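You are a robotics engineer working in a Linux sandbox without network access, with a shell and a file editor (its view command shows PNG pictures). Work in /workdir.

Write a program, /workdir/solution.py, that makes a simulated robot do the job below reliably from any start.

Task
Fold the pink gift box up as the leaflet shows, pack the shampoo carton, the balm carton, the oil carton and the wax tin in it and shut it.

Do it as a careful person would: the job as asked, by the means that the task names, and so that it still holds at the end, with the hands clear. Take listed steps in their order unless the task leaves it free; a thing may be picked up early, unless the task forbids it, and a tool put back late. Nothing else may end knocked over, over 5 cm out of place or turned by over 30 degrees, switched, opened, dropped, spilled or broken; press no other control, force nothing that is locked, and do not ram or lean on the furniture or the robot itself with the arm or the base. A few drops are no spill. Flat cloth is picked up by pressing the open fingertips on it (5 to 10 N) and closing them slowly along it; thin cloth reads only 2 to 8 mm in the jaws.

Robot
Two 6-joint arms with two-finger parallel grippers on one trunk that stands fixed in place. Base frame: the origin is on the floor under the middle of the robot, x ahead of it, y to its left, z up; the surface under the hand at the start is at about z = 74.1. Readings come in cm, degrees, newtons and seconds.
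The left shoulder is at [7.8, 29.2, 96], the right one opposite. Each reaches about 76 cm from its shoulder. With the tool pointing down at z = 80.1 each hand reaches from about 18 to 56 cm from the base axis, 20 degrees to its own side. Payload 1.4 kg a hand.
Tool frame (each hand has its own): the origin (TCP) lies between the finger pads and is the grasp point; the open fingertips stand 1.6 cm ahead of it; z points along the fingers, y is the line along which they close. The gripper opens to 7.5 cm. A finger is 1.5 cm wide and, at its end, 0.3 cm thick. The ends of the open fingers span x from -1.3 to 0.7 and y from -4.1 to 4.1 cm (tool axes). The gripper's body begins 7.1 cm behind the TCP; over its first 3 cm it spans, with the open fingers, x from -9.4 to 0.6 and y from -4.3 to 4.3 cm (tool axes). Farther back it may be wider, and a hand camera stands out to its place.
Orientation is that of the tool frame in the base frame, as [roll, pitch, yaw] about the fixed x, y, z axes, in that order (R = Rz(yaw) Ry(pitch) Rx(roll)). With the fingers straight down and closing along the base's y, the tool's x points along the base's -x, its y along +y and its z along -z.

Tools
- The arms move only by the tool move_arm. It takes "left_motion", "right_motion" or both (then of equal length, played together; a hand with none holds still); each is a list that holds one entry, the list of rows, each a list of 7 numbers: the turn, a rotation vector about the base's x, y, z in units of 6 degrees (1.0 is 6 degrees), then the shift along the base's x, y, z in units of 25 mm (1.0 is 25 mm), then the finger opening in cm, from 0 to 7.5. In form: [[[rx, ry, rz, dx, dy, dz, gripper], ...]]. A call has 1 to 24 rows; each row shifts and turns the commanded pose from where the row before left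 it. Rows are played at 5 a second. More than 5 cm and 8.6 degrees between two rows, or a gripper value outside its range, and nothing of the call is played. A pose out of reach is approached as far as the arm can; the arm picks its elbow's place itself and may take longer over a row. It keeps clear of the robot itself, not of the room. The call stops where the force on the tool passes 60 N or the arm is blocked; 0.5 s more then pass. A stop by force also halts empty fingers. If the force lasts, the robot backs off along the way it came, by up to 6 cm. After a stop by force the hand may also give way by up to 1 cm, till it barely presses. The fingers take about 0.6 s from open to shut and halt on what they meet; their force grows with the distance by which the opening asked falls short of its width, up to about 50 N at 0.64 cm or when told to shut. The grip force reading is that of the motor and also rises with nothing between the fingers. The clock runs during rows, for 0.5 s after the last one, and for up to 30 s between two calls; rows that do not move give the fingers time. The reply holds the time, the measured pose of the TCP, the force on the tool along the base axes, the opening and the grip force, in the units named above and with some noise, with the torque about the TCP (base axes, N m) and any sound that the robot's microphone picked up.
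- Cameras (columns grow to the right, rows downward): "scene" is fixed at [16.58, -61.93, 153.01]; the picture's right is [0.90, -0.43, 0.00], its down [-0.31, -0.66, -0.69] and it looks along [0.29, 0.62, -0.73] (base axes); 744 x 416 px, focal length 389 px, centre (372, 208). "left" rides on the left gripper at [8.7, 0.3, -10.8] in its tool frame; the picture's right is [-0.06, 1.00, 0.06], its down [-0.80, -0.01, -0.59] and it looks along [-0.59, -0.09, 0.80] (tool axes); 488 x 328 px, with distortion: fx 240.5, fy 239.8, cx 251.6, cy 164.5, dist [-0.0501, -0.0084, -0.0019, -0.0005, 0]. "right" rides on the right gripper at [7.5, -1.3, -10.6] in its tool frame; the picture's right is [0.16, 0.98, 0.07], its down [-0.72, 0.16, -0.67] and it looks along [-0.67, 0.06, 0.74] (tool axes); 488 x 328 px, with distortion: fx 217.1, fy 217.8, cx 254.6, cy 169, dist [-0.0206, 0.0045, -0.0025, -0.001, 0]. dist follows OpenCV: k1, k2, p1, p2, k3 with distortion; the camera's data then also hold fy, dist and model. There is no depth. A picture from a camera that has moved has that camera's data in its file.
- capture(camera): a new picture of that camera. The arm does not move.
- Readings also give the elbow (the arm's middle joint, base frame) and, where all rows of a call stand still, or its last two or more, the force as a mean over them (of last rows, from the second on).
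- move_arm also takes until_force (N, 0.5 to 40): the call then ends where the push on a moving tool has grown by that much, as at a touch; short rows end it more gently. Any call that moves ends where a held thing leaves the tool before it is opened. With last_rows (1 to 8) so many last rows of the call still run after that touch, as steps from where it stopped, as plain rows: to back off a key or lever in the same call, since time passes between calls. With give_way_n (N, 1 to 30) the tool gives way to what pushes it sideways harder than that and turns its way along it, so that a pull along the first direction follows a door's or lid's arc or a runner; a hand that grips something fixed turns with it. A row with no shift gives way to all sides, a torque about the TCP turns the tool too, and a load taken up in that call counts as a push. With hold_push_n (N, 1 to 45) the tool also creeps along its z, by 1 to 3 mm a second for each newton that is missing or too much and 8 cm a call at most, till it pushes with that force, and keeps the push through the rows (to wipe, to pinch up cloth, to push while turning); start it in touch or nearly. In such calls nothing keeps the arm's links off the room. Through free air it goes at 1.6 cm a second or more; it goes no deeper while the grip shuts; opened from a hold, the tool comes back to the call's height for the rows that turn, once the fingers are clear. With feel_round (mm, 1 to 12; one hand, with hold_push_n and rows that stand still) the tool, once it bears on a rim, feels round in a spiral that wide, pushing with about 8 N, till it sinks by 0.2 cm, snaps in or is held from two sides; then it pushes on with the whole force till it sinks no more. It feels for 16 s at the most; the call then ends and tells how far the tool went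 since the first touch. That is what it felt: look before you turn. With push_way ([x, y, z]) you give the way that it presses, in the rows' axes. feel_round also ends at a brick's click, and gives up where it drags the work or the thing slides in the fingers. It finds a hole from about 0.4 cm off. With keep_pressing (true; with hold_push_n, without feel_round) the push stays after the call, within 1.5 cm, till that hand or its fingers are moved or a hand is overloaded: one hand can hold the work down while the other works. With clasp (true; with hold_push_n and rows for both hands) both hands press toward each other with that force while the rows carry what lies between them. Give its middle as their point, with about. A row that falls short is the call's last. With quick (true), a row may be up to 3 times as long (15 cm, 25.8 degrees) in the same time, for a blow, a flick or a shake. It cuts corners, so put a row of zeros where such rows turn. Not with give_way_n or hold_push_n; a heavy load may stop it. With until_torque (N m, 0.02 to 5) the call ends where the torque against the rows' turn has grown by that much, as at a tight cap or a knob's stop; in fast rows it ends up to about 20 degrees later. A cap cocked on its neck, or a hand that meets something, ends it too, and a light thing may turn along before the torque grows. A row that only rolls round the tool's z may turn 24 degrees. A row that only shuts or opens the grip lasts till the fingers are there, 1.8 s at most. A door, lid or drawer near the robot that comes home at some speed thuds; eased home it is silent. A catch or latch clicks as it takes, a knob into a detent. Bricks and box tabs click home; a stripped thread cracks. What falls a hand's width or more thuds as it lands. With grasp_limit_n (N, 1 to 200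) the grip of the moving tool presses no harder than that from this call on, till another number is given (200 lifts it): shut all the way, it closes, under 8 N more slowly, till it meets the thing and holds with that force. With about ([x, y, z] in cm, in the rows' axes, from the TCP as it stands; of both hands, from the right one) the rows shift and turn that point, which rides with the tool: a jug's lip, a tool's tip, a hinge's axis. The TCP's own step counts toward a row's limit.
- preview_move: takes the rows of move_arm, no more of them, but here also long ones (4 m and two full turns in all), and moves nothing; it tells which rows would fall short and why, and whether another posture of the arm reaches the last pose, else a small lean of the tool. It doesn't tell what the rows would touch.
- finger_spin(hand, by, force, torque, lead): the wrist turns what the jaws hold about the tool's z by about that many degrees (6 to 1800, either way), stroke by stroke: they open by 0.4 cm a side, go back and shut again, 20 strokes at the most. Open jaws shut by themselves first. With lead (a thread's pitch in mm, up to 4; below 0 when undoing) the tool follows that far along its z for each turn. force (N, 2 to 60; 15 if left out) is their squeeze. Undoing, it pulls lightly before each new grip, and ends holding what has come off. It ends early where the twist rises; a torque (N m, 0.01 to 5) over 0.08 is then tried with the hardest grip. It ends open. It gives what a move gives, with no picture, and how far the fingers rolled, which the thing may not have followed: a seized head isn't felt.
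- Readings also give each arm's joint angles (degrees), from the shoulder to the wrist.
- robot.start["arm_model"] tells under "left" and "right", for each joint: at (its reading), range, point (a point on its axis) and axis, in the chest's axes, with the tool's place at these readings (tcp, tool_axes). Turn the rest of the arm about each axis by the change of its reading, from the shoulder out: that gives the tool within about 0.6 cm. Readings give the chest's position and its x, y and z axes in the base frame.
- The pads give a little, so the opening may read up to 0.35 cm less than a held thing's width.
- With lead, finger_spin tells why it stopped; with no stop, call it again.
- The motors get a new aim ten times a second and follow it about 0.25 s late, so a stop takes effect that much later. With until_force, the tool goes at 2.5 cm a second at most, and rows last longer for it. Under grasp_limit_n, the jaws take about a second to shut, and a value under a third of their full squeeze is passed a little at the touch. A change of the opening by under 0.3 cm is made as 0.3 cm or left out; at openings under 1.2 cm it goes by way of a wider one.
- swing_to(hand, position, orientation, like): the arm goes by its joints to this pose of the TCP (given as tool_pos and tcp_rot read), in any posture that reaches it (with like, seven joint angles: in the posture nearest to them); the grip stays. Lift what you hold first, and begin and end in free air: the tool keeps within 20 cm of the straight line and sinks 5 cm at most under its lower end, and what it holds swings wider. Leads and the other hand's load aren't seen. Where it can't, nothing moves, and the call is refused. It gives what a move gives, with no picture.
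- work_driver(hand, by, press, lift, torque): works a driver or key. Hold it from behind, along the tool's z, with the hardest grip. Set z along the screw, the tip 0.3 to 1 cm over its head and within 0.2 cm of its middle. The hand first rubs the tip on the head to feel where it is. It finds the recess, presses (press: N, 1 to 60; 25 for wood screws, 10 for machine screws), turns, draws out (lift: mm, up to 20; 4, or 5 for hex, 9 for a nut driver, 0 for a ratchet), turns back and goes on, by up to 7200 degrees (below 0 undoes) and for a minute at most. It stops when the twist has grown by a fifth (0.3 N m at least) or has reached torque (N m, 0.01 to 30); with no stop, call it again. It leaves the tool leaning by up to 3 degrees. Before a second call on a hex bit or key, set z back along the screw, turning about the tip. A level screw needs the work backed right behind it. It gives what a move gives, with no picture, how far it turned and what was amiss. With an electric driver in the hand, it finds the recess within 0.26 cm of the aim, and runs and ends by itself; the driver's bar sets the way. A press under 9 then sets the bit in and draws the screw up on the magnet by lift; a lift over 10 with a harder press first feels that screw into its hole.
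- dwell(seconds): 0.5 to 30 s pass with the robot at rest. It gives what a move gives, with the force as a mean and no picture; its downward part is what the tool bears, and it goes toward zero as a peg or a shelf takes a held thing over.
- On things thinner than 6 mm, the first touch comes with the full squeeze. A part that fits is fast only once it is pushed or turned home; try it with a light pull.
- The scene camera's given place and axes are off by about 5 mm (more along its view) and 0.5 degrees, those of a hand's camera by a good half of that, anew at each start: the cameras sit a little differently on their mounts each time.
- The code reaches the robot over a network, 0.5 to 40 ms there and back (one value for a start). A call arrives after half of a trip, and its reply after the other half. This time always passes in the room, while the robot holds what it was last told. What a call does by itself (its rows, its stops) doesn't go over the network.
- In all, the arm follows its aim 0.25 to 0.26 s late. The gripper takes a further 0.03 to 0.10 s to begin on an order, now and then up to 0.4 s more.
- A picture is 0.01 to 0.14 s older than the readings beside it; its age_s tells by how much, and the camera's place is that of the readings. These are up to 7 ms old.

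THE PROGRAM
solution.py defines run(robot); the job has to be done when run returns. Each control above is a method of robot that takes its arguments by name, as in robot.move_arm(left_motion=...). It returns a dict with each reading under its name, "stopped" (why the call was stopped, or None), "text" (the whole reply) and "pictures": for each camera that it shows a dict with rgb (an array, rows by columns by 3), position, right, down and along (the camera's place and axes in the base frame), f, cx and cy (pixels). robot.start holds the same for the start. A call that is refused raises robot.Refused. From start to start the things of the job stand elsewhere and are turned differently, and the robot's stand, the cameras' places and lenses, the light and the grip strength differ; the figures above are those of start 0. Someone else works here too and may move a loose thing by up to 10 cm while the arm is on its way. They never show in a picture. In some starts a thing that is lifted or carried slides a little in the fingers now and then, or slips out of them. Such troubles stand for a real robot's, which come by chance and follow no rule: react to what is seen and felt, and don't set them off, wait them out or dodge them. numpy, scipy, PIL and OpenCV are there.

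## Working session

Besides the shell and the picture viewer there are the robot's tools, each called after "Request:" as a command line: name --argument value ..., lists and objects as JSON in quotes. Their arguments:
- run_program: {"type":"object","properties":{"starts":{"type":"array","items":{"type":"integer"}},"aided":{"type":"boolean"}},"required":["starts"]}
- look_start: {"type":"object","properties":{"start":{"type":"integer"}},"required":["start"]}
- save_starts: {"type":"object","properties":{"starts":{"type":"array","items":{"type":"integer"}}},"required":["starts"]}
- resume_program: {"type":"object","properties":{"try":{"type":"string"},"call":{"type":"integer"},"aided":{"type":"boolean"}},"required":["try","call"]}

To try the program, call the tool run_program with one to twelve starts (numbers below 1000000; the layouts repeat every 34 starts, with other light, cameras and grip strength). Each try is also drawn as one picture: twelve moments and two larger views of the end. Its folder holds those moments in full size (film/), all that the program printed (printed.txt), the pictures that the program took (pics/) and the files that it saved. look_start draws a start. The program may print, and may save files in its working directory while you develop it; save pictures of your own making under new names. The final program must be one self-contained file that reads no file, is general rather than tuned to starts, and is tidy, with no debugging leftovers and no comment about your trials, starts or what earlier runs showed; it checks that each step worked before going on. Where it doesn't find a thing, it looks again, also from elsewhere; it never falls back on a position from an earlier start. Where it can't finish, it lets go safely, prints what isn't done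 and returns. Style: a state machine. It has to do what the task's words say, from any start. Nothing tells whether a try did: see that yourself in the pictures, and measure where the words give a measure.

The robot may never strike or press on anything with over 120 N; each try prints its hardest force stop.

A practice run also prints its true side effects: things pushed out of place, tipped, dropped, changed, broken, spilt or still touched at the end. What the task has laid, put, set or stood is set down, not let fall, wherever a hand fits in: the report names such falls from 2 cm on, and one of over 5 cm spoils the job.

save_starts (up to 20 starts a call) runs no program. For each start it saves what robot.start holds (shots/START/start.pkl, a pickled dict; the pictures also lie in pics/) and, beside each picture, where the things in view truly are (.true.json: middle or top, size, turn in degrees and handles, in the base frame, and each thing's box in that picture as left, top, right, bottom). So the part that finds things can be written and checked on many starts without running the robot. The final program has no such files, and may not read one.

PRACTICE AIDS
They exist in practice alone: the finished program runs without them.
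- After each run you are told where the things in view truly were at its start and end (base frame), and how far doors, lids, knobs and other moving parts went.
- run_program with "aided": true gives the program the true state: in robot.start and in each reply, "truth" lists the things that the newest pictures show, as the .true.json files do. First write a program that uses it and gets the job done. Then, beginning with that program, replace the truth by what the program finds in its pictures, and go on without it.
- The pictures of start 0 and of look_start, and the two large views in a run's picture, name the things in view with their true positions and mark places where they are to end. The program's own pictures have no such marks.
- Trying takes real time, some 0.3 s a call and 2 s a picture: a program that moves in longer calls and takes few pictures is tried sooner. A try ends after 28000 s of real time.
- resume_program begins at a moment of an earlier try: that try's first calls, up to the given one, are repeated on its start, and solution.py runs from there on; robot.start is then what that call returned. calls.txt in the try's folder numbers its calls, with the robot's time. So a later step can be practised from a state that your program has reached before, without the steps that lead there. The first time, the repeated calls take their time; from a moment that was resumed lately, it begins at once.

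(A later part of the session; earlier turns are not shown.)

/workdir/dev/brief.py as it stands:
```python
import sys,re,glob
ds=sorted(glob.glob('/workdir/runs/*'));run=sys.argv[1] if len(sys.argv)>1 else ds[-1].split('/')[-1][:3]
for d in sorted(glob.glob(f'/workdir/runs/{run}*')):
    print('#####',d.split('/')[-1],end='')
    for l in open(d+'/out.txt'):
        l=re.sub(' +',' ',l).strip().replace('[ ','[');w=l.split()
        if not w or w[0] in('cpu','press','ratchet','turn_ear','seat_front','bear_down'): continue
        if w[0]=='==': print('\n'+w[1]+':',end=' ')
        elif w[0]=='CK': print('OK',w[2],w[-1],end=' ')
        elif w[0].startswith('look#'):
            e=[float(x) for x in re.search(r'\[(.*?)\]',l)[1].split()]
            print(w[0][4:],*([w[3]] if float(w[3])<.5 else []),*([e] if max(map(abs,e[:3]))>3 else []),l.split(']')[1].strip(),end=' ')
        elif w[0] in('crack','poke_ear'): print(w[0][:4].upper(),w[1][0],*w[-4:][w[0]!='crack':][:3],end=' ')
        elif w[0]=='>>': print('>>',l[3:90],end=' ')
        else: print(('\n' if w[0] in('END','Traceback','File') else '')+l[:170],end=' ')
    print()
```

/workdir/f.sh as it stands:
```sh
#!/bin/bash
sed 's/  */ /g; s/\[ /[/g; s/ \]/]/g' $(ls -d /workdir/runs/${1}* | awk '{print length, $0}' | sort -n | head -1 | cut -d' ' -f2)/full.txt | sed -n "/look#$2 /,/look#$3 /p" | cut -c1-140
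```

```bash
cd /workdir && python3 dev/brief.py 079
```

```text
##### 079_start0
survey: OK c24 box=38.3,9.2,-1,t0 
fold_side: CRAC l 0 -90 4 #4 s+:-2/1 CRAC l 0 -90 4 #6 s+:4/8 CRAC l 0 -90 4 #8 s+:11/16 #9 s+:26/24 #10 s+:40/34 #11 s+:59/58 #12 s+:80/79 #13 s+:106/81 #14 be+:-1/-3 s+:106/81 fe+:2/-2 OK c150 box=31.8,10.3,-10,t0 
fold_side: SETBACK the hands have no room for the next step arrange ['fold_side', 'arrange'] 
recover: #15 s+:82/81 #16 s+:82/81 
fold_side: drag [36.5 8. 16.5] CRAC l 6 90 -3 #21 s-:1/0 CRAC l 6 90 -3 #23 s-:0/0 CRAC l 6 90 -3 #25 s-:0/0 CRAC l 6 90 -3 #27 s-:1/1 CRAC l 6 90 -3 #29 s-:3/5 CRAC l 6 90 -3 #31 s-:12/12 #32 s-:25/24 #33 s-:36/33 #34 s-:60/58 #35 s-:80/80 #36 fe-:0/-17 s-:87/87 #37 fe-:-17/-17 be-:-1/0 OK c339 box=39.7,8.0,16,t0 
fold_ears: drag [36.5 8. 2.5] POKE r 90 0 36 #42 fe+:46/44 #44 fe+:88/93 POKE l -90 0 36 #47 be+:44/43 #49 be+:85/91 #50 be+:85/91 POKE r 90 0 36 #51 be+:85/91 #52 fe-:47/46 #54 fe-:96/93 drag [39.5 8. 2.5] POKE l -90 0 36 #59 be-:46/46 #61 be-:87/92 OK c501 box=40.9,7.1,1,t0 
fold_front: CRAC l 90 12 5.1 #62 be-:87/92 #63 be-:87/92 inner:6/4 rim:5/4 front:1/0 #65 inner:1/4 rim:0/4 front:3/0 scoop_front right front 2 90 12 curl_front right front 2 90 12 #66 inner:27/7 rim:31/51 front:25/23 roll_front right front 2 90 12 SETBACK the front wall did not roll over seat_front ['fold_front', 'f', 'seat_front'] 
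recover: #67 inner:36/13 rim:36/51 front:47/52 #68 inner:35/13 rim:34/51 front:52/52 
fold_front: #69 inner:32/13 rim:33/51 #70 inner:30/13 rim:36/51 front:53/52 roll_front right front 2 90 12 SETBACK the front wall did not roll over seat_front ['fold_front', 'f', 'seat_front'] 
recover: #71 inner:36/13 rim:36/51 front:47/52 #72 inner:34/13 rim:34/51 front:54/52 
fold_front: #73 inner:32/13 rim:34/51 #74 inner:31/13 rim:36/51 front:53/52 roll_front right front 2 90 12 SETBACK the front wall did not roll over seat_front ['fold_front', 'f', 'seat_front'] 
recover: #75 inner:37/14 rim:37/51 front:47/53 #76 inner:35/14 rim:34/51 front:53/53 
fold_front: #77 inner:32/14 rim:34/51 #78 inner:30/14 rim:37/51 front:54/53 roll_front right front 2 90 12 SETBACK the front wall did not roll over seat_front ['fold_front', 'f', 'seat_front'] 
recover: #79 inner:37/14 rim:37/51 front:46/53 #80 inner:34/14 rim:35/51 front:53/53 
fold_front: #81 inner:32/14 rim:35/51 #82 inner:30/14 rim:37/51 front:54/53 roll_front right front 2 90 12 SETBACK the front wall did not roll over seat_front ['fold_front', 'f', 'seat_front'] 
recover: #83 inner:36/14 rim:36/51 front:48/53 #84 inner:35/14 rim:34/51 front:53/53 
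fold_front: #85 inner:32/14 rim:33/51 #86 inner:30/14 rim:36/51 front:54/53 roll_front right front 2 90 12 SETBACK the front wall did not roll over seat_front ['fold_front', 'f', 'seat_front'] 
recover: #87 inner:39/18 rim:39/51 front:47/53 #88 inner:38/18 rim:36/51 front:53/53 
END call 808 t=1169 fe-=93 be-=92 inner=18 rim=51 s-=83 front=53 be+=91 s+=81 fe+=93 box=41.1,7.7,2,t0 
##### 079_start1
survey: OK c24 box=50.0,-9.0,-7,t0 
fold_side: CRAC r 3 -90 26 #4 s-:0/0 CRAC r 3 -90 26 #6 s-:0/0 CRAC r 3 -90 26 #8 s-:6/10 CRAC r 3 -90 26 #10 s-:14/17 #11 s-:26/24 #12 s-:-9/26 CRAC r 3 -90 26 #13 s-:-9/26 #14 s-:21/26 >> stopped in row 13 (right hand): the force on the tool passed its limit at 65 N (the rea SETBACK the right arm was stopped play ['fold_side', 'crease', 'f'] 
recover: #15 s-:11/11 #16 s-:12/11 
fold_side: SETBACK the hands have no room for the next step arrange ['fold_side', 'arrange'] 
recover: #17 s-:11/11 #18 s-:13/11 
fold_side: SETBACK the hands have no room for the next step arrange ['fold_side', 'arrange'] 
recover: #19 s-:12/11 #20 s-:12/11 
fold_side: SETBACK the hands have no room for the next step arrange ['fold_side', 'arrange'] 
recover: #21 s-:12/11 #22 s-:13/11 
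END call 205 t=266 s-=11 w-=1 box=56.7,-6.4,-7,t0 
##### 079_start10
survey: OK c24 box=49.1,-3.3,-25,t0 
fold_side: CRAC r 0 -90 26 #4 s-:3/9 CRAC r 0 -90 26 #6 s-:12/16 #7 s-:29/28 #8 s-:44/38 #9 s-:49/48 #10 s-:81/81 #11 s-:86/87 #12 fe-:-9/-11 be-:-10/-11 OK c124 box=51.0,-3.8,-23,t0 
fold_side: drag [46.3 0. -26.5] CRAC r 0 90 26 #17 s+:-3/10 CRAC r 0 90 26 #18 s+:-2/10 #19 s+:0/12 CRAC r 0 90 26 #20 s+:2/12 >> stopped in row 22 (right hand): the arm was blocked (hand on something outside); the co SETBACK the right arm was stopped play ['fold_side', 'crease', 'f'] 
recover: #21 s+:11/16 #22 s+:13/16 
fold_side: #24 s+:28/29 #25 s+:37/38 #26 s+:62/63 #27 s+:82/81 #28 s+:87/86 #29 fe+:2/-10 be+:-9/-10 OK c268 box=44.8,1.5,-28,t0 
fold_ears: POKE r 90 0 36 #32 fe+:50/48 #34 fe+:95/93 drag [40.5 -8. 1.5] POKE l -90 12 36 #39 be+:49/48 #41 be+:93/92 POKE r 90 0 36 #44 fe-:47/46 #46 fe-:96/93 POKE l -90 0 36 #49 be-:50/49 #51 be-:93/92 OK c402 box=40.4,-7.6,2,t0 
fold_front: CRAC r 90 12 5.1 #53 inner:1/1 rim:0/1 front:2/0 #55 inner:-1/1 rim:-1/1 front:2/0 scoop_front right front 0 90 4 curl_front right front 0 90 4 #56 inner:5/-1 rim:4/15 front:4/0 SETBACK the front wall did not come up fold_front ['fold_front'] 
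recover: #57 inner:14/-1 rim:13/16 front:-7/0 #58 inner:7/-1 rim:7/16 front:0/0 
fold_front: CRAC r 90 12 5.1 #59 rim:6/16 #60 inner:8/0 rim:8/21 front:4/0 #61 inner:8/0 rim:8/21 #62 inner:10/0 rim:10/21 front:2/0 scoop_front right front 0 90 4 curl_front right front 0 90 4 #63 inner:25/4 rim:31/52 front:24/22 roll_front right front 0 90 4 SETBACK the front wall did not roll over seat_front ['fold_front', 'f', 'seat_front'] 
recover: #64 inner:37/3 rim:33/52 front:41/45 #65 inner:26/3 rim:27/52 front:49/45 
fold_front: #66 inner:26/3 rim:29/52 #67 inner:30/3 rim:31/52 front:44/45 roll_front right front 0 90 4 SETBACK the front wall did not roll over seat_front ['fold_front', 'f', 'seat_front'] 
recover: #68 inner:36/14 rim:37/53 front:52/52 #69 inner:35/14 rim:35/53 front:53/52 
fold_front: #70 inner:33/14 rim:33/53 #71 inner:29/14 rim:37/52 front:54/52 roll_front right front 0 90 4 >> heard: click, click #72 inner:79/94 rim:74/85 front:89/89 OK c642 box=40.1,-4.7,6,t0 
raise_back: CRAC l -3 -90 4 #74 flap:18/17 raise_lid left back 0 -90 4 flap 32 #76 back:88/89 lid:23/22 flap:16/23 #77 back:37/41 lid:31/26 OK c686 box=40.2,-5.1,6,t0 
fold_tucks: >> the left forearm leant on something, up to 7 N >> the left forearm leant on something, up to 16 N >> the left forearm leant on something, up to 14 N #79 0.26 back:6/18 lid:1/43 flap:100/16 #80 back:23/18 lid:30/43 flap:101/16 #81 flap:101/16 SETBACK the box has been moved look_again ['fold_tucks', 'take_hold', 'look_again'] 
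recover: #82 back:18/16 lid:41/43 flap:100/16 #83 back:19/16 lid:42/44 flap:100/16 
fold_tucks: #84 0.36 flap:103/17 SETBACK the box has been moved look_again ['fold_tucks', 'take_hold', 'look_again'] 
recover: #85 back:-2/9 lid:41/40 flap:103/17 #86 0.45 back:-3/9 lid:47/40 flap:103/17 
fold_tucks: drag [37.7 -16. 1.5] #87 back:-6/9 lid:51/40 flap:103/17 #88 back:2/11 lid:51/39 flap:102/17 #89 back:3/11 lid:51/39 flap:103/17 CRAC l 2 -90 12 #90 0.40 back:3/11 flap:103/17 #91 back:2/11 flap:103/17 w+:19/17 #92 back:2/11 flap:102/17 w+:38/37 #93 0.49 back:2/11 flap:109/17 w+:95/94 #94 back:5/2 lid:2/6 flap:109/17 drag [40.7 -16. 1.5] #95 flap:108/17 #96 lid:-1/6 flap:109/17 #97 flap:109/17 CRAC l 0 90 4 #98 0.44 flap:109/17 #99 w-:25/18 flap:109/17 #100 w-:41/38 flap:109/17 #101 0.44 w-:96/96 flap:109/17 #102 back:2/2 lid:6/6 flap:112/17 OK c898 box=40.8,-15.7,1,t0 
pack: #103 flap:113/17 pick balm carton Grasp(hand='right', turn=180, lean=0) stow Grasp(hand='right', turn=0, lean=0) #104 flap:113/17 #105 flap:113/17 #106 flap:113/17 #107 lid:-3/6 flap:114/17 pick shampoo carton Grasp(hand='left', turn=180, lean=30) stow Grasp(hand='left', turn=0, lean=30) #108 flap:113/17 #109 flap:113/17 #110 flap:113/17 #111 flap:113/17 pick oil carton Grasp(hand='right', turn=0, lean=0) stow Grasp(hand='right', turn=0, lean=0) #112 flap:113/17 #113 flap:113/17 #114 flap:103/17 #115 flap:96/17 pick wax tin Grasp(hand='left', turn=300, lean=30) stow Grasp(hand='left', turn=330, lean=30) #116 flap:96/17 #117 flap:96/17 #118 flap:96/17 OK c1017 box=40.8,-15.7,1,t0 
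shut: drag [44.2 -16. 1.5] #119 flap:92/17 #120 w-:90/96 lid:-1/6 flap:89/17 #121 w-:90/96 flap:104/17 raise_lid left back 2 -90 35 lid 28.2 #122 back:3/1 lid:7/9 flap:104/10 SETBACK the back wall did not come up shut ['shut'] 
recover: #123 back:12/5 lid:-9/10 flap:104/10 #124 back:9/5 lid:5/10 flap:104/10 
shut: #125 flap:108/10 raise_lid left back 2 -90 35 lid 28.2 #126 back:4/2 lid:7/9 flap:108/8 SETBACK the back wall did not come up shut ['shut'] 
END call 1086 t=1554 inner=94 rim=85 fe-=90 front=89 s-=90 be-=91 fe+=90 w-=96 back=2 s+=89 lid=9 be+=91 flap=8 w+=94 box=43.9,-14.2,1,t0 
##### 079_start11
survey: OK c24 box=43.3,3.4,14,t0 
fold_side: CRAC l 0 90 12 #4 s-:8/11 #5 s-:19/24 #6 s-:36/34 #7 s-:42/40 #8 s-:62/62 #9 s-:82/83 #10 fe-:0/-33 s-:89/90 be-:0/-33 #11 fe-:-33/-33 be-:-26/-33 OK c124 box=44.0,3.7,14,t0 
fold_side: CRAC l 6 -90 19 #14 s+:-2/1 CRAC l 6 -90 19 #16 s+:8/11 #17 s+:27/26 #18 s+:36/34 #19 s+:63/61 #20 s+:82/81 #21 be+:0/-21 s+:87/87 fe+:0/-21 #22 be+:-21/-21 fe+:-21/-21 OK c230 box=43.3,3.4,15,t0 
fold_ears: drag [38.7 0. 5.5] POKE r 90 -12 36 #27 fe+:45/43 #29 fe+:92/92 POKE l -90 0 36 #32 be+:45/45 #34 be+:91/93 POKE r 90 0 36 #37 fe-:47/46 #39 fe-:96/92 POKE l -90 0 36 #42 be-:48/47 #44 be-:87/92 OK c377 box=39.4,0.9,7,t0 
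fold_front: CRAC r 90 12 5.1 #45 be-:87/92 #46 front:1/0 inner:4/6 rim:3/0 #48 front:3/0 inner:0/6 rim:-1/0 scoop_front right front 0 90 4 curl_front right front 0 90 4 #49 front:22/19 inner:30/12 rim:35/54 roll_front right front 0 90 4 >> heard: click, click #50 front:88/90 inner:83/98 rim:80/81 OK c462 box=39.4,1.2,7,t0 
raise_back: CRAC l 0 -90 4 #52 flap:16/16 raise_lid left back 0 -90 4 flap 32 #54 lid:0/0 back:0/0 #55 lid:0/0 back:1/0 SETBACK the back wall did not come up raise_back ['raise_back'] 
recover: #56 lid:-3/0 back:3/0 #57 lid:0/0 back:1/0 
raise_back: raise_lid left back 0 -90 4 flap 32 #59 lid:19/18 back:90/91 flap:6/21 #60 lid:28/18 back:43/44 OK c553 box=39.5,1.0,7,t0 
fold_tucks: #61 flap:8/14 #62 flap:95/95 #63 lid:11/12 back:9/7 CRAC l 2 -90 4 #65 back:2/7 #66 back:2/7 w+:14/16 #67 back:2/7 w+:33/32 #68 back:2/7 w+:92/90 #69 lid:2/5 back:5/2 drag [38.7 0. -8.5] CRAC l -2 -90 -3 #74 w-:17/18 #75 w-:30/33 flap:76/69 #76 w-:86/87 flap:75/67 #77 w-:100/99 flap:75/66 #78 lid:5/5 back:2/1 OK c731 box=38.5,0.4,-7,t0 
pack: pick balm carton Grasp(hand='right', turn=180, lean=10) stow Grasp(hand='right', turn=0, lean=10) pick shampoo carton Grasp(hand='right', turn=0, lean=10) stow Grasp(hand='right', turn=0, lean=10) pick oil carton Grasp(hand='left', turn=0, lean=10) stow Grasp(hand='left', turn=180, lean=10) pick wax tin Grasp(hand='left', turn=240, lean=0) stow Grasp(hand='left', turn=30, lean=0) OK c860 box=38.5,0.4,-7,t0 
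shut: raise_lid left back 0 -90 35 lid 28.2 #97 lid:39/34 back:87/91 #98 lid:65/64 back:90/91 tuck_flap left back 0.0 -90 35 right front 2 90 -12 66 #100 flap:109/108 #101 flap:106/105 #102 lid:93/90 #103 lid:89/90 back:88/87 OK c932 box=38.5,-0.4,-8,t0 
clear_up: #104 lid:89/90 back:87/87 OK c937 box=38.5,-0.4,-8,t0 
END call 937 t=1276 w-=99 lid=90 fe-=90 s-=90 back=87 be-=90 flap=89 w+=90 front=89 be+=92 inner=96 s+=89 rim=83 fe+=90 box=38.5,-0.4,-8,t0 
##### 079_start12
survey: OK c24 box=43.2,-12.0,-9,t0 
fold_side: CRAC r 0 -90 4 #4 s-:5/12 CRAC r 0 -90 4 #5 s-:6/12 #6 s-:12/22 #7 s-:37/34 #8 s-:59/58 #9 s-:82/82 #10 s-:91/91 be-:0/-36 #11 fe-:-1/0 be-:-35/-36 OK c114 box=43.7,-12.0,-9,t0 
fold_side: #12 fe-:-1/-36 CRAC r -6 -90 4 #13 fe-:-1/-36 #14 fe-:-1/-36 s+:7/11 #15 fe-:-1/-36 s+:12/22 #16 fe-:-1/-36 s+:32/30 #17 fe-:-1/-36 s+:49/46 #18 fe-:-1/-36 s+:82/81 #19 fe-:-1/-36 fe+:0/-20 s+:89/88 be+:0/-27 #20 fe-:-1/-36 fe+:-21/-20 be+:-28/-27 OK c203 box=43.3,-11.9,-10,t0 
fold_ears: POKE r 90 0 36 #23 fe+:45/44 #25 fe+:93/92 drag [40.4 -16. 8. ] POKE l -90 12 36 #30 be+:46/45 #32 be+:89/93 POKE r 90 0 26 #35 fe-:48/47 #37 fe-:95/91 POKE l -90 0 36 #40 be-:50/49 #42 be-:88/93 OK c341 box=41.9,-15.6,8,t0 
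fold_front: CRAC r 90 12 5.1 #44 inner:2/6 rim:1/0 front:1/0 #46 inner:-1/6 rim:-2/0 front:4/0 scoop_front right front 2 90 4 curl_front right front 2 90 4 #47 inner:30/10 rim:35/55 front:24/22 roll_front right front 2 90 4 >> heard: click, click #48 inner:68/99 rim:66/80 front:90/90 OK c429 box=41.9,-15.5,8,t0 
raise_back: CRAC l 0 -90 4 #50 flap:10/16 raise_lid left back 0 -90 4 flap 32 #52 lid:-2/0 back:2/0 #53 lid:-2/0 back:2/0 SETBACK the back wall did not come up raise_back ['raise_back'] 
recover: #54 lid:-3/0 back:2/0 #55 lid:-1/0 back:1/0 
raise_back: raise_lid left back 0 -90 4 flap 32 #57 flap:9/21 lid:31/32 back:86/86 #58 lid:27/32 back:41/41 OK c517 box=42.0,-15.7,8,t0 
fold_tucks: #60 flap:30/30 #61 flap:56/57 #62 lid:1/5 back:6/2 CRAC l 2 -90 4 #65 w+:13/17 #66 w+:37/36 #67 w+:95/95 #68 lid:1/5 back:6/2 drag [40.4 -16. -6. ] CRAC l -2 90 19 #73 w-:20/20 #74 w-:45/42 #75 w-:100/96 #76 lid:4/5 back:4/2 OK c692 box=40.9,-15.7,-6,t0 
pack: pick balm carton Grasp(hand='right', turn=180, lean=0) stow Grasp(hand='right', turn=0, lean=0) pick shampoo carton Grasp(hand='left', turn=180, lean=30) stow Grasp(hand='left', turn=0, lean=30) pick oil carton Grasp(hand='right', turn=180, lean=0) stow Grasp(hand='right', turn=180, lean=0) draw_near wax tin pick wax tin Grasp(hand='left', turn=330, lean=30) stow Grasp(hand='left', turn=330, lean=30) OK c849 box=40.9,-15.7,-6,t0 
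shut: drag [43.9 -16. -6. ] raise_lid left back 2 -90 35 lid 28.2 #104 lid:33/33 back:91/91 #105 lid:66/67 back:91/91 tuck_flap left back 2.0 -90 35 right front 2 90 -12 66 #107 flap:100/98 #108 flap:103/102 #109 lid:90/93 #110 lid:94/93 back:87/87 OK c940 box=43.1,-15.5,-5,t0 
clear_up: #111 lid:94/93 back:88/87 OK c945 box=43.1,-15.5,-5,t0 
END call 945 t=1310 inner=99 fe-=90 rim=81 front=90 s-=92 fe+=90 flap=86 w-=95 s+=89 be-=90 lid=93 back=87 w+=93 be+=93 box=43.1,-15.5,-5,t0 
##### 079_start4
survey: OK c24 box=42.9,-15.9,40,t0 
fold_side: CRAC r 0 -90 12 #4 s+:14/12 #5 s+:22/25 #6 s+:36/35 #7 s+:58/60 #8 s+:81/82 #9 s+:88/87 be+:0/-17 #10 fe+:-16/-17 be+:-17/-17 OK c113 box=42.3,-16.4,41,t0 
fold_side: CRAC r 0 90 4 #13 s-:8/12 #14 s-:28/26 #15 s-:38/34 #16 s-:42/41 #17 s-:49/45 #18 s-:80/79 #19 s-:87/86 #20 be-:-13/-13 fe-:-13/-13 OK c212 box=42.3,-16.1,40,t0 
fold_ears: drag [35.6 -16. 7.5] POKE r 90 -12 36 #25 fe+:42/42 #27 fe+:92/93 POKE l -90 0 36 #30 be+:44/44 #32 be+:84/93 #33 be+:84/93 #34 be+:84/93 #35 be+:87/98 #36 be+:87/98 POKE r -90 0 16 #37 be+:87/98 #38 fe-:38/38 be+:87/98 #39 be+:87/98 #40 fe-:90/92 be+:87/98 drag [38.6 -16. 7.5] #41 be+:87/98 #42 be+:88/98 POKE l -90 0 36 #45 be-:54/52 #47 be-:87/92 OK c380 box=39.8,-16.4,7,t0 
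fold_front: CRAC r 90 12 5.1 #48 be-:87/92 #49 front:0/0 rim:4/0 inner:4/7 #51 front:3/0 rim:0/0 inner:0/7 scoop_front right front 2 90 4 curl_front right front 2 90 4 #52 front:23/19 rim:38/56 inner:30/14 roll_front right front 2 90 4 >> heard: click, click #53 front:89/89 rim:77/83 inner:83/96 OK c464 box=39.8,-16.3,7,t0 
raise_back: CRAC l 0 -90 4 #55 flap:17/17 raise_lid left back 0 -90 4 flap 32 #57 be-:91/102 back:94/91 lid:14/10 be+:95/102 flap:15/21 #58 0.22 back:45/43 lid:2/1 be+:91/98 OK c509 box=41.3,-16.4,9,t0 
fold_tucks: #59 be+:92/98 #60 be+:92/98 flap:32/34 #61 be+:92/98 flap:56/58 #62 back:4/1 lid:-3/0 CRAC l 2 -90 4 #65 w+:18/18 #66 w+:37/37 #67 w+:96/96 #68 back:4/1 lid:-4/0 drag [38.6 -16. -6.5] CRAC l -2 90 4 #73 w-:18/17 #74 w-:39/36 #75 w-:92/91 #76 back:1/1 lid:0/0 OK c676 box=39.3,-16.7,-6,t0 
pack: pick balm carton Grasp(hand='left', turn=0, lean=20) stow Grasp(hand='left', turn=180, lean=20) pick shampoo carton Grasp(hand='right', turn=0, lean=20) stow Grasp(hand='right', turn=0, lean=20) pick oil carton Grasp(hand='right', turn=0, lean=0) stow Grasp(hand='right', turn=180, lean=0) pick wax tin Grasp(hand='left', turn=240, lean=30) stow Grasp(hand='left', turn=330, lean=30) OK c799 box=39.3,-16.7,-6,t0 
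shut: raise_lid left back 0 -90 35 lid 28.2 #94 back:6/5 lid:-1/-1 flap:59/70 SETBACK the back wall did not come up shut ['shut'] 
recover: #95 back:1/5 lid:3/-1 #96 back:4/5 lid:0/-1 
shut: raise_lid left back 0 -90 35 lid 28.2 #98 be-:90/98 back:90/91 lid:24/23 #99 be-:91/96 back:91/91 lid:70/70 be+:91/98 #100 be-:91/96 back:91/91 w-:97/91 lid:68/68 be+:91/98 tuck_flap left back 0.1 -90 35 right front 2 90 -12 61.7 #101 be-:91/96 be+:91/98 #102 w-:98/91 be+:91/98 flap:88/106 #103 w-:100/91 be+:91/98 flap:97/105 #104 w-:100/91 lid:94/92 be+:91/98 #105 back:87/87 w-:100/91 lid:92/92 be+:91/98 OK c912 box=38.7,-16.3,-1,t0 
clear_up: #106 back:89/87 w-:100/91 lid:86/92 be+:91/98 OK c917 box=38.7,-16.3,-1,t0 
END call 917 t=1287 s-=92 be-=91 fe-=90 back=87 front=89 w-=91 rim=83 inner=96 lid=92 s+=90 fe+=90 w+=96 be+=98 flap=88 box=38.7,-16.3,-1,t0 
##### 079_start8
survey: OK c24 box=53.9,-14.6,36,t0 
fold_side: CRAC l -6 90 26 #6 s-:14/14 #7 s-:26/26 #8 s-:36/34 #9 s-:44/42 #10 s-:64/61 #11 s-:83/82 #12 s-:68/88 be-:0/-26 fe-:0/-26 #13 s-:82/92 be-:0/-36 fe-:0/-36 #14 s-:87/95 be-:0/-40 fe-:0/-40 #15 be-:-41/-40 fe-:-38/-40 OK c165 box=50.5,-9.6,30,t0 
fold_side: drag [46.3 -8. 26.5] #17 s-:95/90 CRAC l 6 -90 26 #20 s+:9/11 #21 s+:23/24 #22 s+:35/34 #23 s+:39/39 #24 s+:60/60 #25 s+:80/81 #26 be+:0/-29 s+:87/88 fe+:0/-29 #27 be+:-30/-29 fe+:-28/-29 OK c283 box=47.9,-8.0,27,t0 
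fold_ears: drag [46.1 -16. -15.5] POKE r 90 -12 36 #32 fe+:41/40 #34 fe+:97/93 drag [43.1 -16. 12.5] POKE l -90 0 36 #39 be+:-22/-22 #40 be+:-23/-22 POKE l -90 0 36 #43 be+:44/44 #45 be+:97/90 #46 be+:97/90 POKE r -90 0 16 #47 be+:97/90 #48 be+:97/90 fe-:44/44 #49 be+:97/90 #50 be+:97/90 fe-:89/93 POKE l -90 0 36 #53 be-:50/50 #55 be-:87/93 OK c455 box=44.5,-15.8,13,t0 
fold_front: CRAC r 90 12 5.1 #56 be-:87/93 #57 be-:87/93 front:1/0 rim:3/1 inner:4/5 drag [43.1 -16. -15.5] #58 be-:87/93 #59 be-:87/93 #61 front:2/0 rim:0/1 inner:0/5 scoop_front right front 2 90 12 curl_front right front 2 90 12 #62 front:26/23 rim:34/59 inner:35/8 roll_front right front 2 90 12 >> heard: click, click #63 front:90/90 rim:74/81 inner:79/98 OK c556 box=44.5,-15.5,-14,t0 
raise_back: CRAC l 0 -90 12 #65 flap:14/16 raise_lid left back 0 -90 20 flap 32 #67 flap:12/21 lid:22/22 back:86/86 #68 lid:25/22 back:42/42 OK c602 box=44.5,-15.4,-14,t0 
fold_tucks: #70 flap:30/30 #71 flap:56/55 #72 lid:1/5 back:5/2 drag [43.1 -16. -1.5] CRAC l 0 -90 26 >> stopped in row 22 (left hand): the arm was blocked (hand on something outside); the com SETBACK the left arm was stopped play ['fold_tucks', 'crease', 'f'] 
recover: #77 w+:13/10 #78 w+:12/10 
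fold_tucks: CRAC l 2 -90 19 >> stopped in row 21 (left hand): the arm was blocked (hand on something outside); the com SETBACK the left arm was stopped play ['fold_tucks', 'crease', 'f'] 
recover: #81 w+:24/24 #82 w+:26/24 
fold_tucks: #84 w+:59/59 #85 w+:95/95 #86 lid:3/5 back:4/2 drag [46.1 -16. -1.5] CRAC l -2 90 19 #91 w-:21/20 #92 w-:63/61 #93 w-:99/97 #94 lid:5/5 back:3/2 OK c852 box=47.2,-15.7,0,t0 
pack: pick balm carton Grasp(hand='right', turn=180, lean=0) stow Grasp(hand='right', turn=180, lean=0) draw_near shampoo carton pick shampoo carton Grasp(hand='right', turn=180, lean=0) stow Grasp(hand='right', turn=0, lean=0) drag [44.3 -8. 26.5] pick oil carton Grasp(hand='left', turn=180, lean=30) stow Grasp(hand='left', turn=180, lean=30) draw_near wax tin pick wax tin Grasp(hand='left', turn=240, lean=30) stow Grasp(hand='left', turn=330, lean=30) OK c1030 box=45.2,-8.2,27,t0 
shut: drag [49.8 -8. 26.5] raise_lid left back -2 -90 4 lid 28.2 #122 lid:30/29 back:89/90 be+:83/90 #123 lid:63/63 back:91/90 tuck_flap left back -2.1 -90 4 right front -2 90 35 66 #125 flap:97/96 w-:102/97 #126 flap:102/102 w-:102/97 #127 lid:86/85 w-:103/96 #128 lid:96/93 w-:103/96 back:84/87 OK c1116 box=49.7,-7.6,25,t0 
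clear_up: #129 lid:92/93 w-:103/96 back:86/87 OK c1121 box=49.7,-7.6,25,t0 
END call 1121 t=1601 flap=87 lid=93 w-=96 w+=93 back=87 s-=91 be-=92 be+=90 fe-=90 front=89 s+=89 rim=82 inner=97 fe+=90 box=49.7,-7.6,25,t0 
##### 079_start9
survey: OK c24 box=49.7,-18.2,14,t0 
fold_side: CRAC r -6 -90 26 #8 s-:12/12 #9 s-:27/27 #10 s-:36/36 #11 s-:44/43 #12 s-:68/61 #13 s-:86/84 be-:0/-18 fe-:0/-18 #14 be-:-17/-18 fe-:-18/-18 OK c137 box=48.7,-18.2,6,t0 
fold_side: drag [44.7 -16. -6. ] CRAC r -3 -90 4 >> stopped in row 21 (right hand): the arm was blocked (hand on something outside); the co SETBACK the right arm was stopped play ['fold_side', 'crease', 'f'] 
recover: #19 s+:10/12 #20 s+:10/12 
fold_side: #22 s+:16/25 #23 s+:37/34 #24 s+:67/62 #25 be+:0/-18 s+:85/82 fe+:0/-18 #26 be+:-18/-18 fe+:-19/-18 OK c241 box=45.0,-16.5,-7,t0 
fold_ears: drag [41.7 -16. -6. ] POKE r 90 -12 36 #31 fe+:47/45 #33 fe+:97/93 drag [35.6 -16. 8. ] POKE l -90 0 36 #38 be+:48/49 #40 be+:90/94 POKE r 90 0 16 #43 fe-:41/39 #45 fe-:52/52 #48 fe-:94/93 drag [38.7 -16. -6. ] POKE l -90 0 36 #53 be-:48/46 #55 be-:91/92 OK c435 box=39.4,-17.0,-6,t0 
fold_front: CRAC r 90 19 5.1 #57 front:1/0 rim:2/0 inner:3/7 #59 front:2/0 rim:1/0 inner:1/7 scoop_front right front 0 90 4 curl_front right front 0 90 4 #60 front:21/19 rim:35/56 inner:34/12 roll_front right front 0 90 4 >> heard: click, click #61 front:88/90 rim:74/80 inner:79/99 OK c523 box=39.4,-16.6,-6,t0 
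raise_back: CRAC l 0 -90 4 #63 flap:14/15 raise_lid left back 0 -90 4 flap 32 #65 0.36 lid:41/9 back:65/91 #66 0.28 lid:-4/3 back:46/43 be+:87/94 SETBACK the back wall did not come up raise_back ['raise_back'] 
recover: #67 lid:10/3 back:36/41 be+:88/94 #68 lid:4/3 back:38/39 
raise_back: raise_lid left back 0 -90 4 flap 32 #70 0.36 be-:91/99 lid:7/11 back:96/91 be+:91/99 #71 0.14 lid:4/3 back:39/44 be+:87/94 OK c611 box=40.5,-21.8,2,t0 
fold_tucks: #72 be+:88/94 #73 flap:33/34 back:3/41 #74 flap:55/58 back:3/41 #75 lid:1/0 back:1/1 CRAC l 2 -90 19 #78 w+:11/17 #79 w+:38/36 #80 w+:96/95 #81 lid:-2/0 back:3/1 CRAC l 0 90 4 #84 w-:21/19 #85 w-:43/42 #86 w-:96/95 #87 lid:0/0 back:1/1 OK c763 box=40.6,-21.9,2,t0 
pack: pick balm carton Grasp(hand='right', turn=180, lean=0) stow Grasp(hand='right', turn=180, lean=0) pick shampoo carton Grasp(hand='right', turn=0, lean=20) stow Grasp(hand='right', turn=0, lean=20) drag [36.6 -16. 22. ] pick oil carton Grasp(hand='left', turn=180, lean=30) stow Grasp(hand='left', turn=180, lean=30) pick wax tin Grasp(hand='left', turn=300, lean=30) stow Grasp(hand='left', turn=240, lean=30) OK c903 box=38.7,-16.9,21,t0 
shut: drag [42.2 -16. 22. ] raise_lid left back -2 -90 4 lid 28.2 #109 flap:59/126 lid:2/0 back:3/1 w+:92/76 SETBACK the back wall did not come up shut ['shut'] 
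recover: #110 lid:5/1 back:1/4 w+:91/76 #111 lid:0/1 back:6/4 
shut: raise_lid left back -2 -90 4 lid 28.2 #113 lid:18/18 back:91/91 #114 be-:91/100 lid:42/42 back:91/91 be+:91/99 #115 be-:91/100 lid:42/42 back:92/91 be+:91/99 #116 be-:91/100 lid:42/42 back:91/91 be+:91/99 #117 be-:91/100 lid:41/42 back:92/91 be+:91/99 SETBACK the lid does not come down set_ajar ['shut', 'set_ajar'] 
recover: #118 lid:22/21 back:46/46 #119 lid:23/21 back:46/46 
shut: drag [42.2 -16. 22. ] drag [42.2 -16. 22. ] raise_lid left back -2 -90 4 lid 28.2 #125 lid:41/39 back:88/91 #126 be-:91/100 lid:42/42 back:91/91 be+:91/99 #127 be-:91/100 lid:41/42 back:92/91 be+:91/99 #128 be-:91/100 lid:42/42 back:91/91 be+:91/99 #129 be-:91/100 lid:43/42 back:91/91 be+:91/99 SETBACK the lid does not come down set_ajar ['shut', 'set_ajar'] 
recover: #130 lid:25/22 back:44/47 #131 lid:25/22 back:45/47 
shut: drag [42.2 -16. 22. ] raise_lid left back -2 -90 4 lid 28.2 #135 lid:35/35 back:91/91 #136 be-:91/100 lid:42/42 back:91/91 be+:91/99 #137 be-:91/100 lid:42/42 back:91/91 be+:91/99 #138 be-:91/100 lid:42/42 back:91/91 be+:91/99 #139 be-:91/100 lid:41/42 back:92/91 be+:91/99 SETBACK the lid does not come down set_ajar ['shut', 'set_ajar'] 
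recover: #140 lid:28/22 back:42/46 #141 lid:21/22 back:48/46 
shut: raise_lid left back 0 -90 4 lid 28.2 #143 lid:35/35 back:91/91 #144 be-:91/100 lid:43/42 back:90/91 be+:91/99 #145 be-:91/100 lid:43/42 back:91/91 be+:91/99 #146 be-:91/100 lid:43/42 back:91/91 be+:91/99 #147 be-:91/100 lid:41/42 back:92/91 be+:91/99 SETBACK the lid does not come down set_ajar ['shut', 'set_ajar'] 
recover: #148 w-:100/95 lid:25/22 back:45/47 #149 w-:102/95 lid:24/22 back:45/47 
END call 1216 t=1776 w-=95 s-=89 flap=68 be-=92 fe-=90 lid=22 front=90 back=47 rim=80 inner=99 w+=76 be+=94 s+=89 fe+=90 box=43.7,-19.1,18,t0 
```

```bash
cd /workdir && ./f.sh 079_start0 66 67 | head -14; echo; ./f.sh 079_start10 63 64 | head -14; echo;  ./f.sh 079_start10 71 72 | head -12;  echo; ./f.sh 079_start11 49 50 | head -12
```

```text
 look#66 c563 rs 0.86 [-1.6 0.7 0.3 0.8] inner:27/7 rim:31/51 front:25/23
 roll_front right front 2 90 12
 r [2. -14.1 9.6] m [0. 0.1 -0.1] F [2 1 0] g7.5/0 
 r [2.1 -14. 0.6] m [0.1 0.2 0.1] F [1 0 -1] g7.5/0 
 r [1.8 -14.1 0.3] m [-0.2 0.1 -0.3] F [0 0 0] g7.5/0 
 r [1.9 -14.2 0.3] m [-0.1 0. -0.3] F [0 0 0] g7.5/0 
 r [2.3 -9.1 3.9] m [0.3 -0.5 -0.1] F [2 5 1] g7.5/2 front=75
 r [2.4 -8.2 4.9] m [0.4 0.3 0.9] F [-1 3 -1] g4.7/0 front=85
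 r [2.4 -7.8 4.8] m [0.4 0.5 0.9] F [3 3 -2] g4.4/1 rim=49 front=90 fe+=97
 r [2.5 -7.5 5.] m [0.5 0.8 1.6] F [2 4 -3] g4.4/1 fe-=106 inner=11 rim=55 front=92 s+=82 fe+=100
 r [2.6 -7.5 5.] m [0.6 0.8 2.1] F [3 5 -7] g4.0/3 fe-=104 inner=18
 r [2.6 -7.4 5.1] m [0.6 0.9 2.5] F [2 6 -12] g3.4/5 fe-=101 inner=24 rim=60 s+=84
 r [2.6 -7.4 5.] m [0.6 0.9 2.8] F [3 6 -14] g2.7/10 inner=31
 seat_front right front 2 90 12

 look#63 c532 rs 0.90 [0.4 -0.3 0. 0.2] inner:25/4 rim:31/52 front:24/22
 roll_front right front 0 90 4
 r [-0.2 -14.1 9.4] m [-0.2 0. -0.2] F [-2 0 0] g7.5/0 
 r [0. -14.1 0.4] m [0. 0.1 -0.] F [0 0 0] g7.5/0 
 r [-0.3 -9.1 3.2] m [-0.3 -0.5 -0.9] F [-1 4 0] g7.5/2 front=73
 r [-0.2 -10.2 3.1] m [-0.2 -1.6 -1.] F [3 6 0] g5.3/39 inner=10 rim=82 front=50
 r [-0.2 -9.3 3.5] m [-0.2 -1. -0.4] F [1 6 -2] g5.3/20 rim=85 front=64
 r [-0.2 -8.8 3.8] m [-0.2 -0.5 0.4] F [1 6 -6] g5.2/19 rim=87 fe-=102 front=72 fe+=94
 r [-0.1 -8.3 3.9] m [-0.1 0. 0.9] F [2 5 -8] g5.2/17 rim=89 fe-=109 front=76 s-=86 fe+=100 s+=87
 r [-0. -7.8 4.] m [-0. 0.5 1.5] F [3 4 -14] g5.2/20 inner=12 rim=92 fe-=111 front=78 s-=90 fe+=102 s+=90
 r [-0. -7.1 4.1] m [-0. 1.2 1.9] F [2 4 -13] g5.2/20 inner=14 rim=89 fe-=114 front=82 fe+=105
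 seat_front right front 0 90 4
 r [0. -7.3 4.] m [0. 1. 3.1] F [2 2 -13] g5.2/21 inner=18 rim=87 fe-=116 s-=92
 r [-0.5 -9.9 1.4] m [-0.5 -1.6 0.3] F [1 2 -2] g5.3/1 inner=3 rim=52 fe-=93 front=66 s-=87 fe+=93 s+=86

 look#71 c617 rs 0.81 [0.3 -0.2 -0. -0.3] inner:29/14 rim:37/52 front:54/52
 roll_front right front 0 90 4
 r [-0.1 -12.9 6.6] m [-0.1 0.1 -0.] F [0 -2 0] g7.5/0 
 r [-0. -13. 2.7] m [-0. 0.1 0.1] F [0 0 0] g7.5/0 
 r [-0.3 -8.5 3.5] m [-0.3 0. -0.5] F [-1 2 2] g7.5/1 front=82
 r [-0. -8.3 4.3] m [-0. 0.3 0.3] F [0 1 0] g4.7/0 front=87
 r [-0.1 -8. 4.3] m [-0.1 0.3 0.4] F [0 4 -2] g4.4/0 front=91
 r [-0.1 -8. 4.3] m [-0.1 0.3 0.9] F [0 4 -3] g4.4/0 rim=59
 r [0. -8. 4.1] m [0. 0.3 1.1] F [1 4 -7] g3.9/0 inner=19 rim=70 fe-=94 fe+=94
 r [0.1 -8.1 3.1] m [0.1 0.2 0.6] F [1 3 -7] g3.2/0 inner=25 rim=94 s-=90 s+=90
 r [-0. -8. 3.1] m [-0. 0.3 0.9] F [2 3 -10] g2.5/8 inner=34 rim=98
 seat_front right front 0 90 4

 look#49 c435 rs 0.85 [-0. -0.8 -0.1 -1.2] front:22/19 inner:30/12 rim:35/54
 roll_front right front 0 90 4
 r [-0.3 -14.4 9.5] m [-0.3 -0.2 -0.1] F [-1 0 0] g7.5/0 
 r [0.2 -14.1 0.3] m [0.2 0.1 -0.] F [0 2 -5] g7.4/0 
 r [0.2 -14.1 0.2] m [0.2 0.1 -0.1] F [-2 1 -4] g7.5/0 
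 r [0.2 -14. 0.2] m [0.2 0.2 -0.1] F [-1 1 0] g7.5/0 
 r [-0.1 -9.6 3.2] m [-0.1 -1. -0.8] F [0 5 1] g7.5/2 front=65
 r [-0. -8.9 3.9] m [-0. -0.3 -0.1] F [0 3 0] g4.7/0 front=78
 r [-0.1 -8.1 3.9] m [-0.1 0.2 0.] F [-1 3 0] g4.4/1 front=91 fe+=95
 r [-0. -8. 4.1] m [-0. 0.3 0.7] F [2 4 -3] g4.4/0 inner=14 rim=66 fe+=97
 r [0.1 -8.1 3.6] m [0.1 0.2 0.7] F [3 4 -6] g3.9/0 inner=19 s+=89 rim=81
 r [0.1 -8.1 3.2] m [0.1 0.2 0.6] F [2 5 -6] g3.0/8 s-=90 inner=26 rim=97 fe+=93
```

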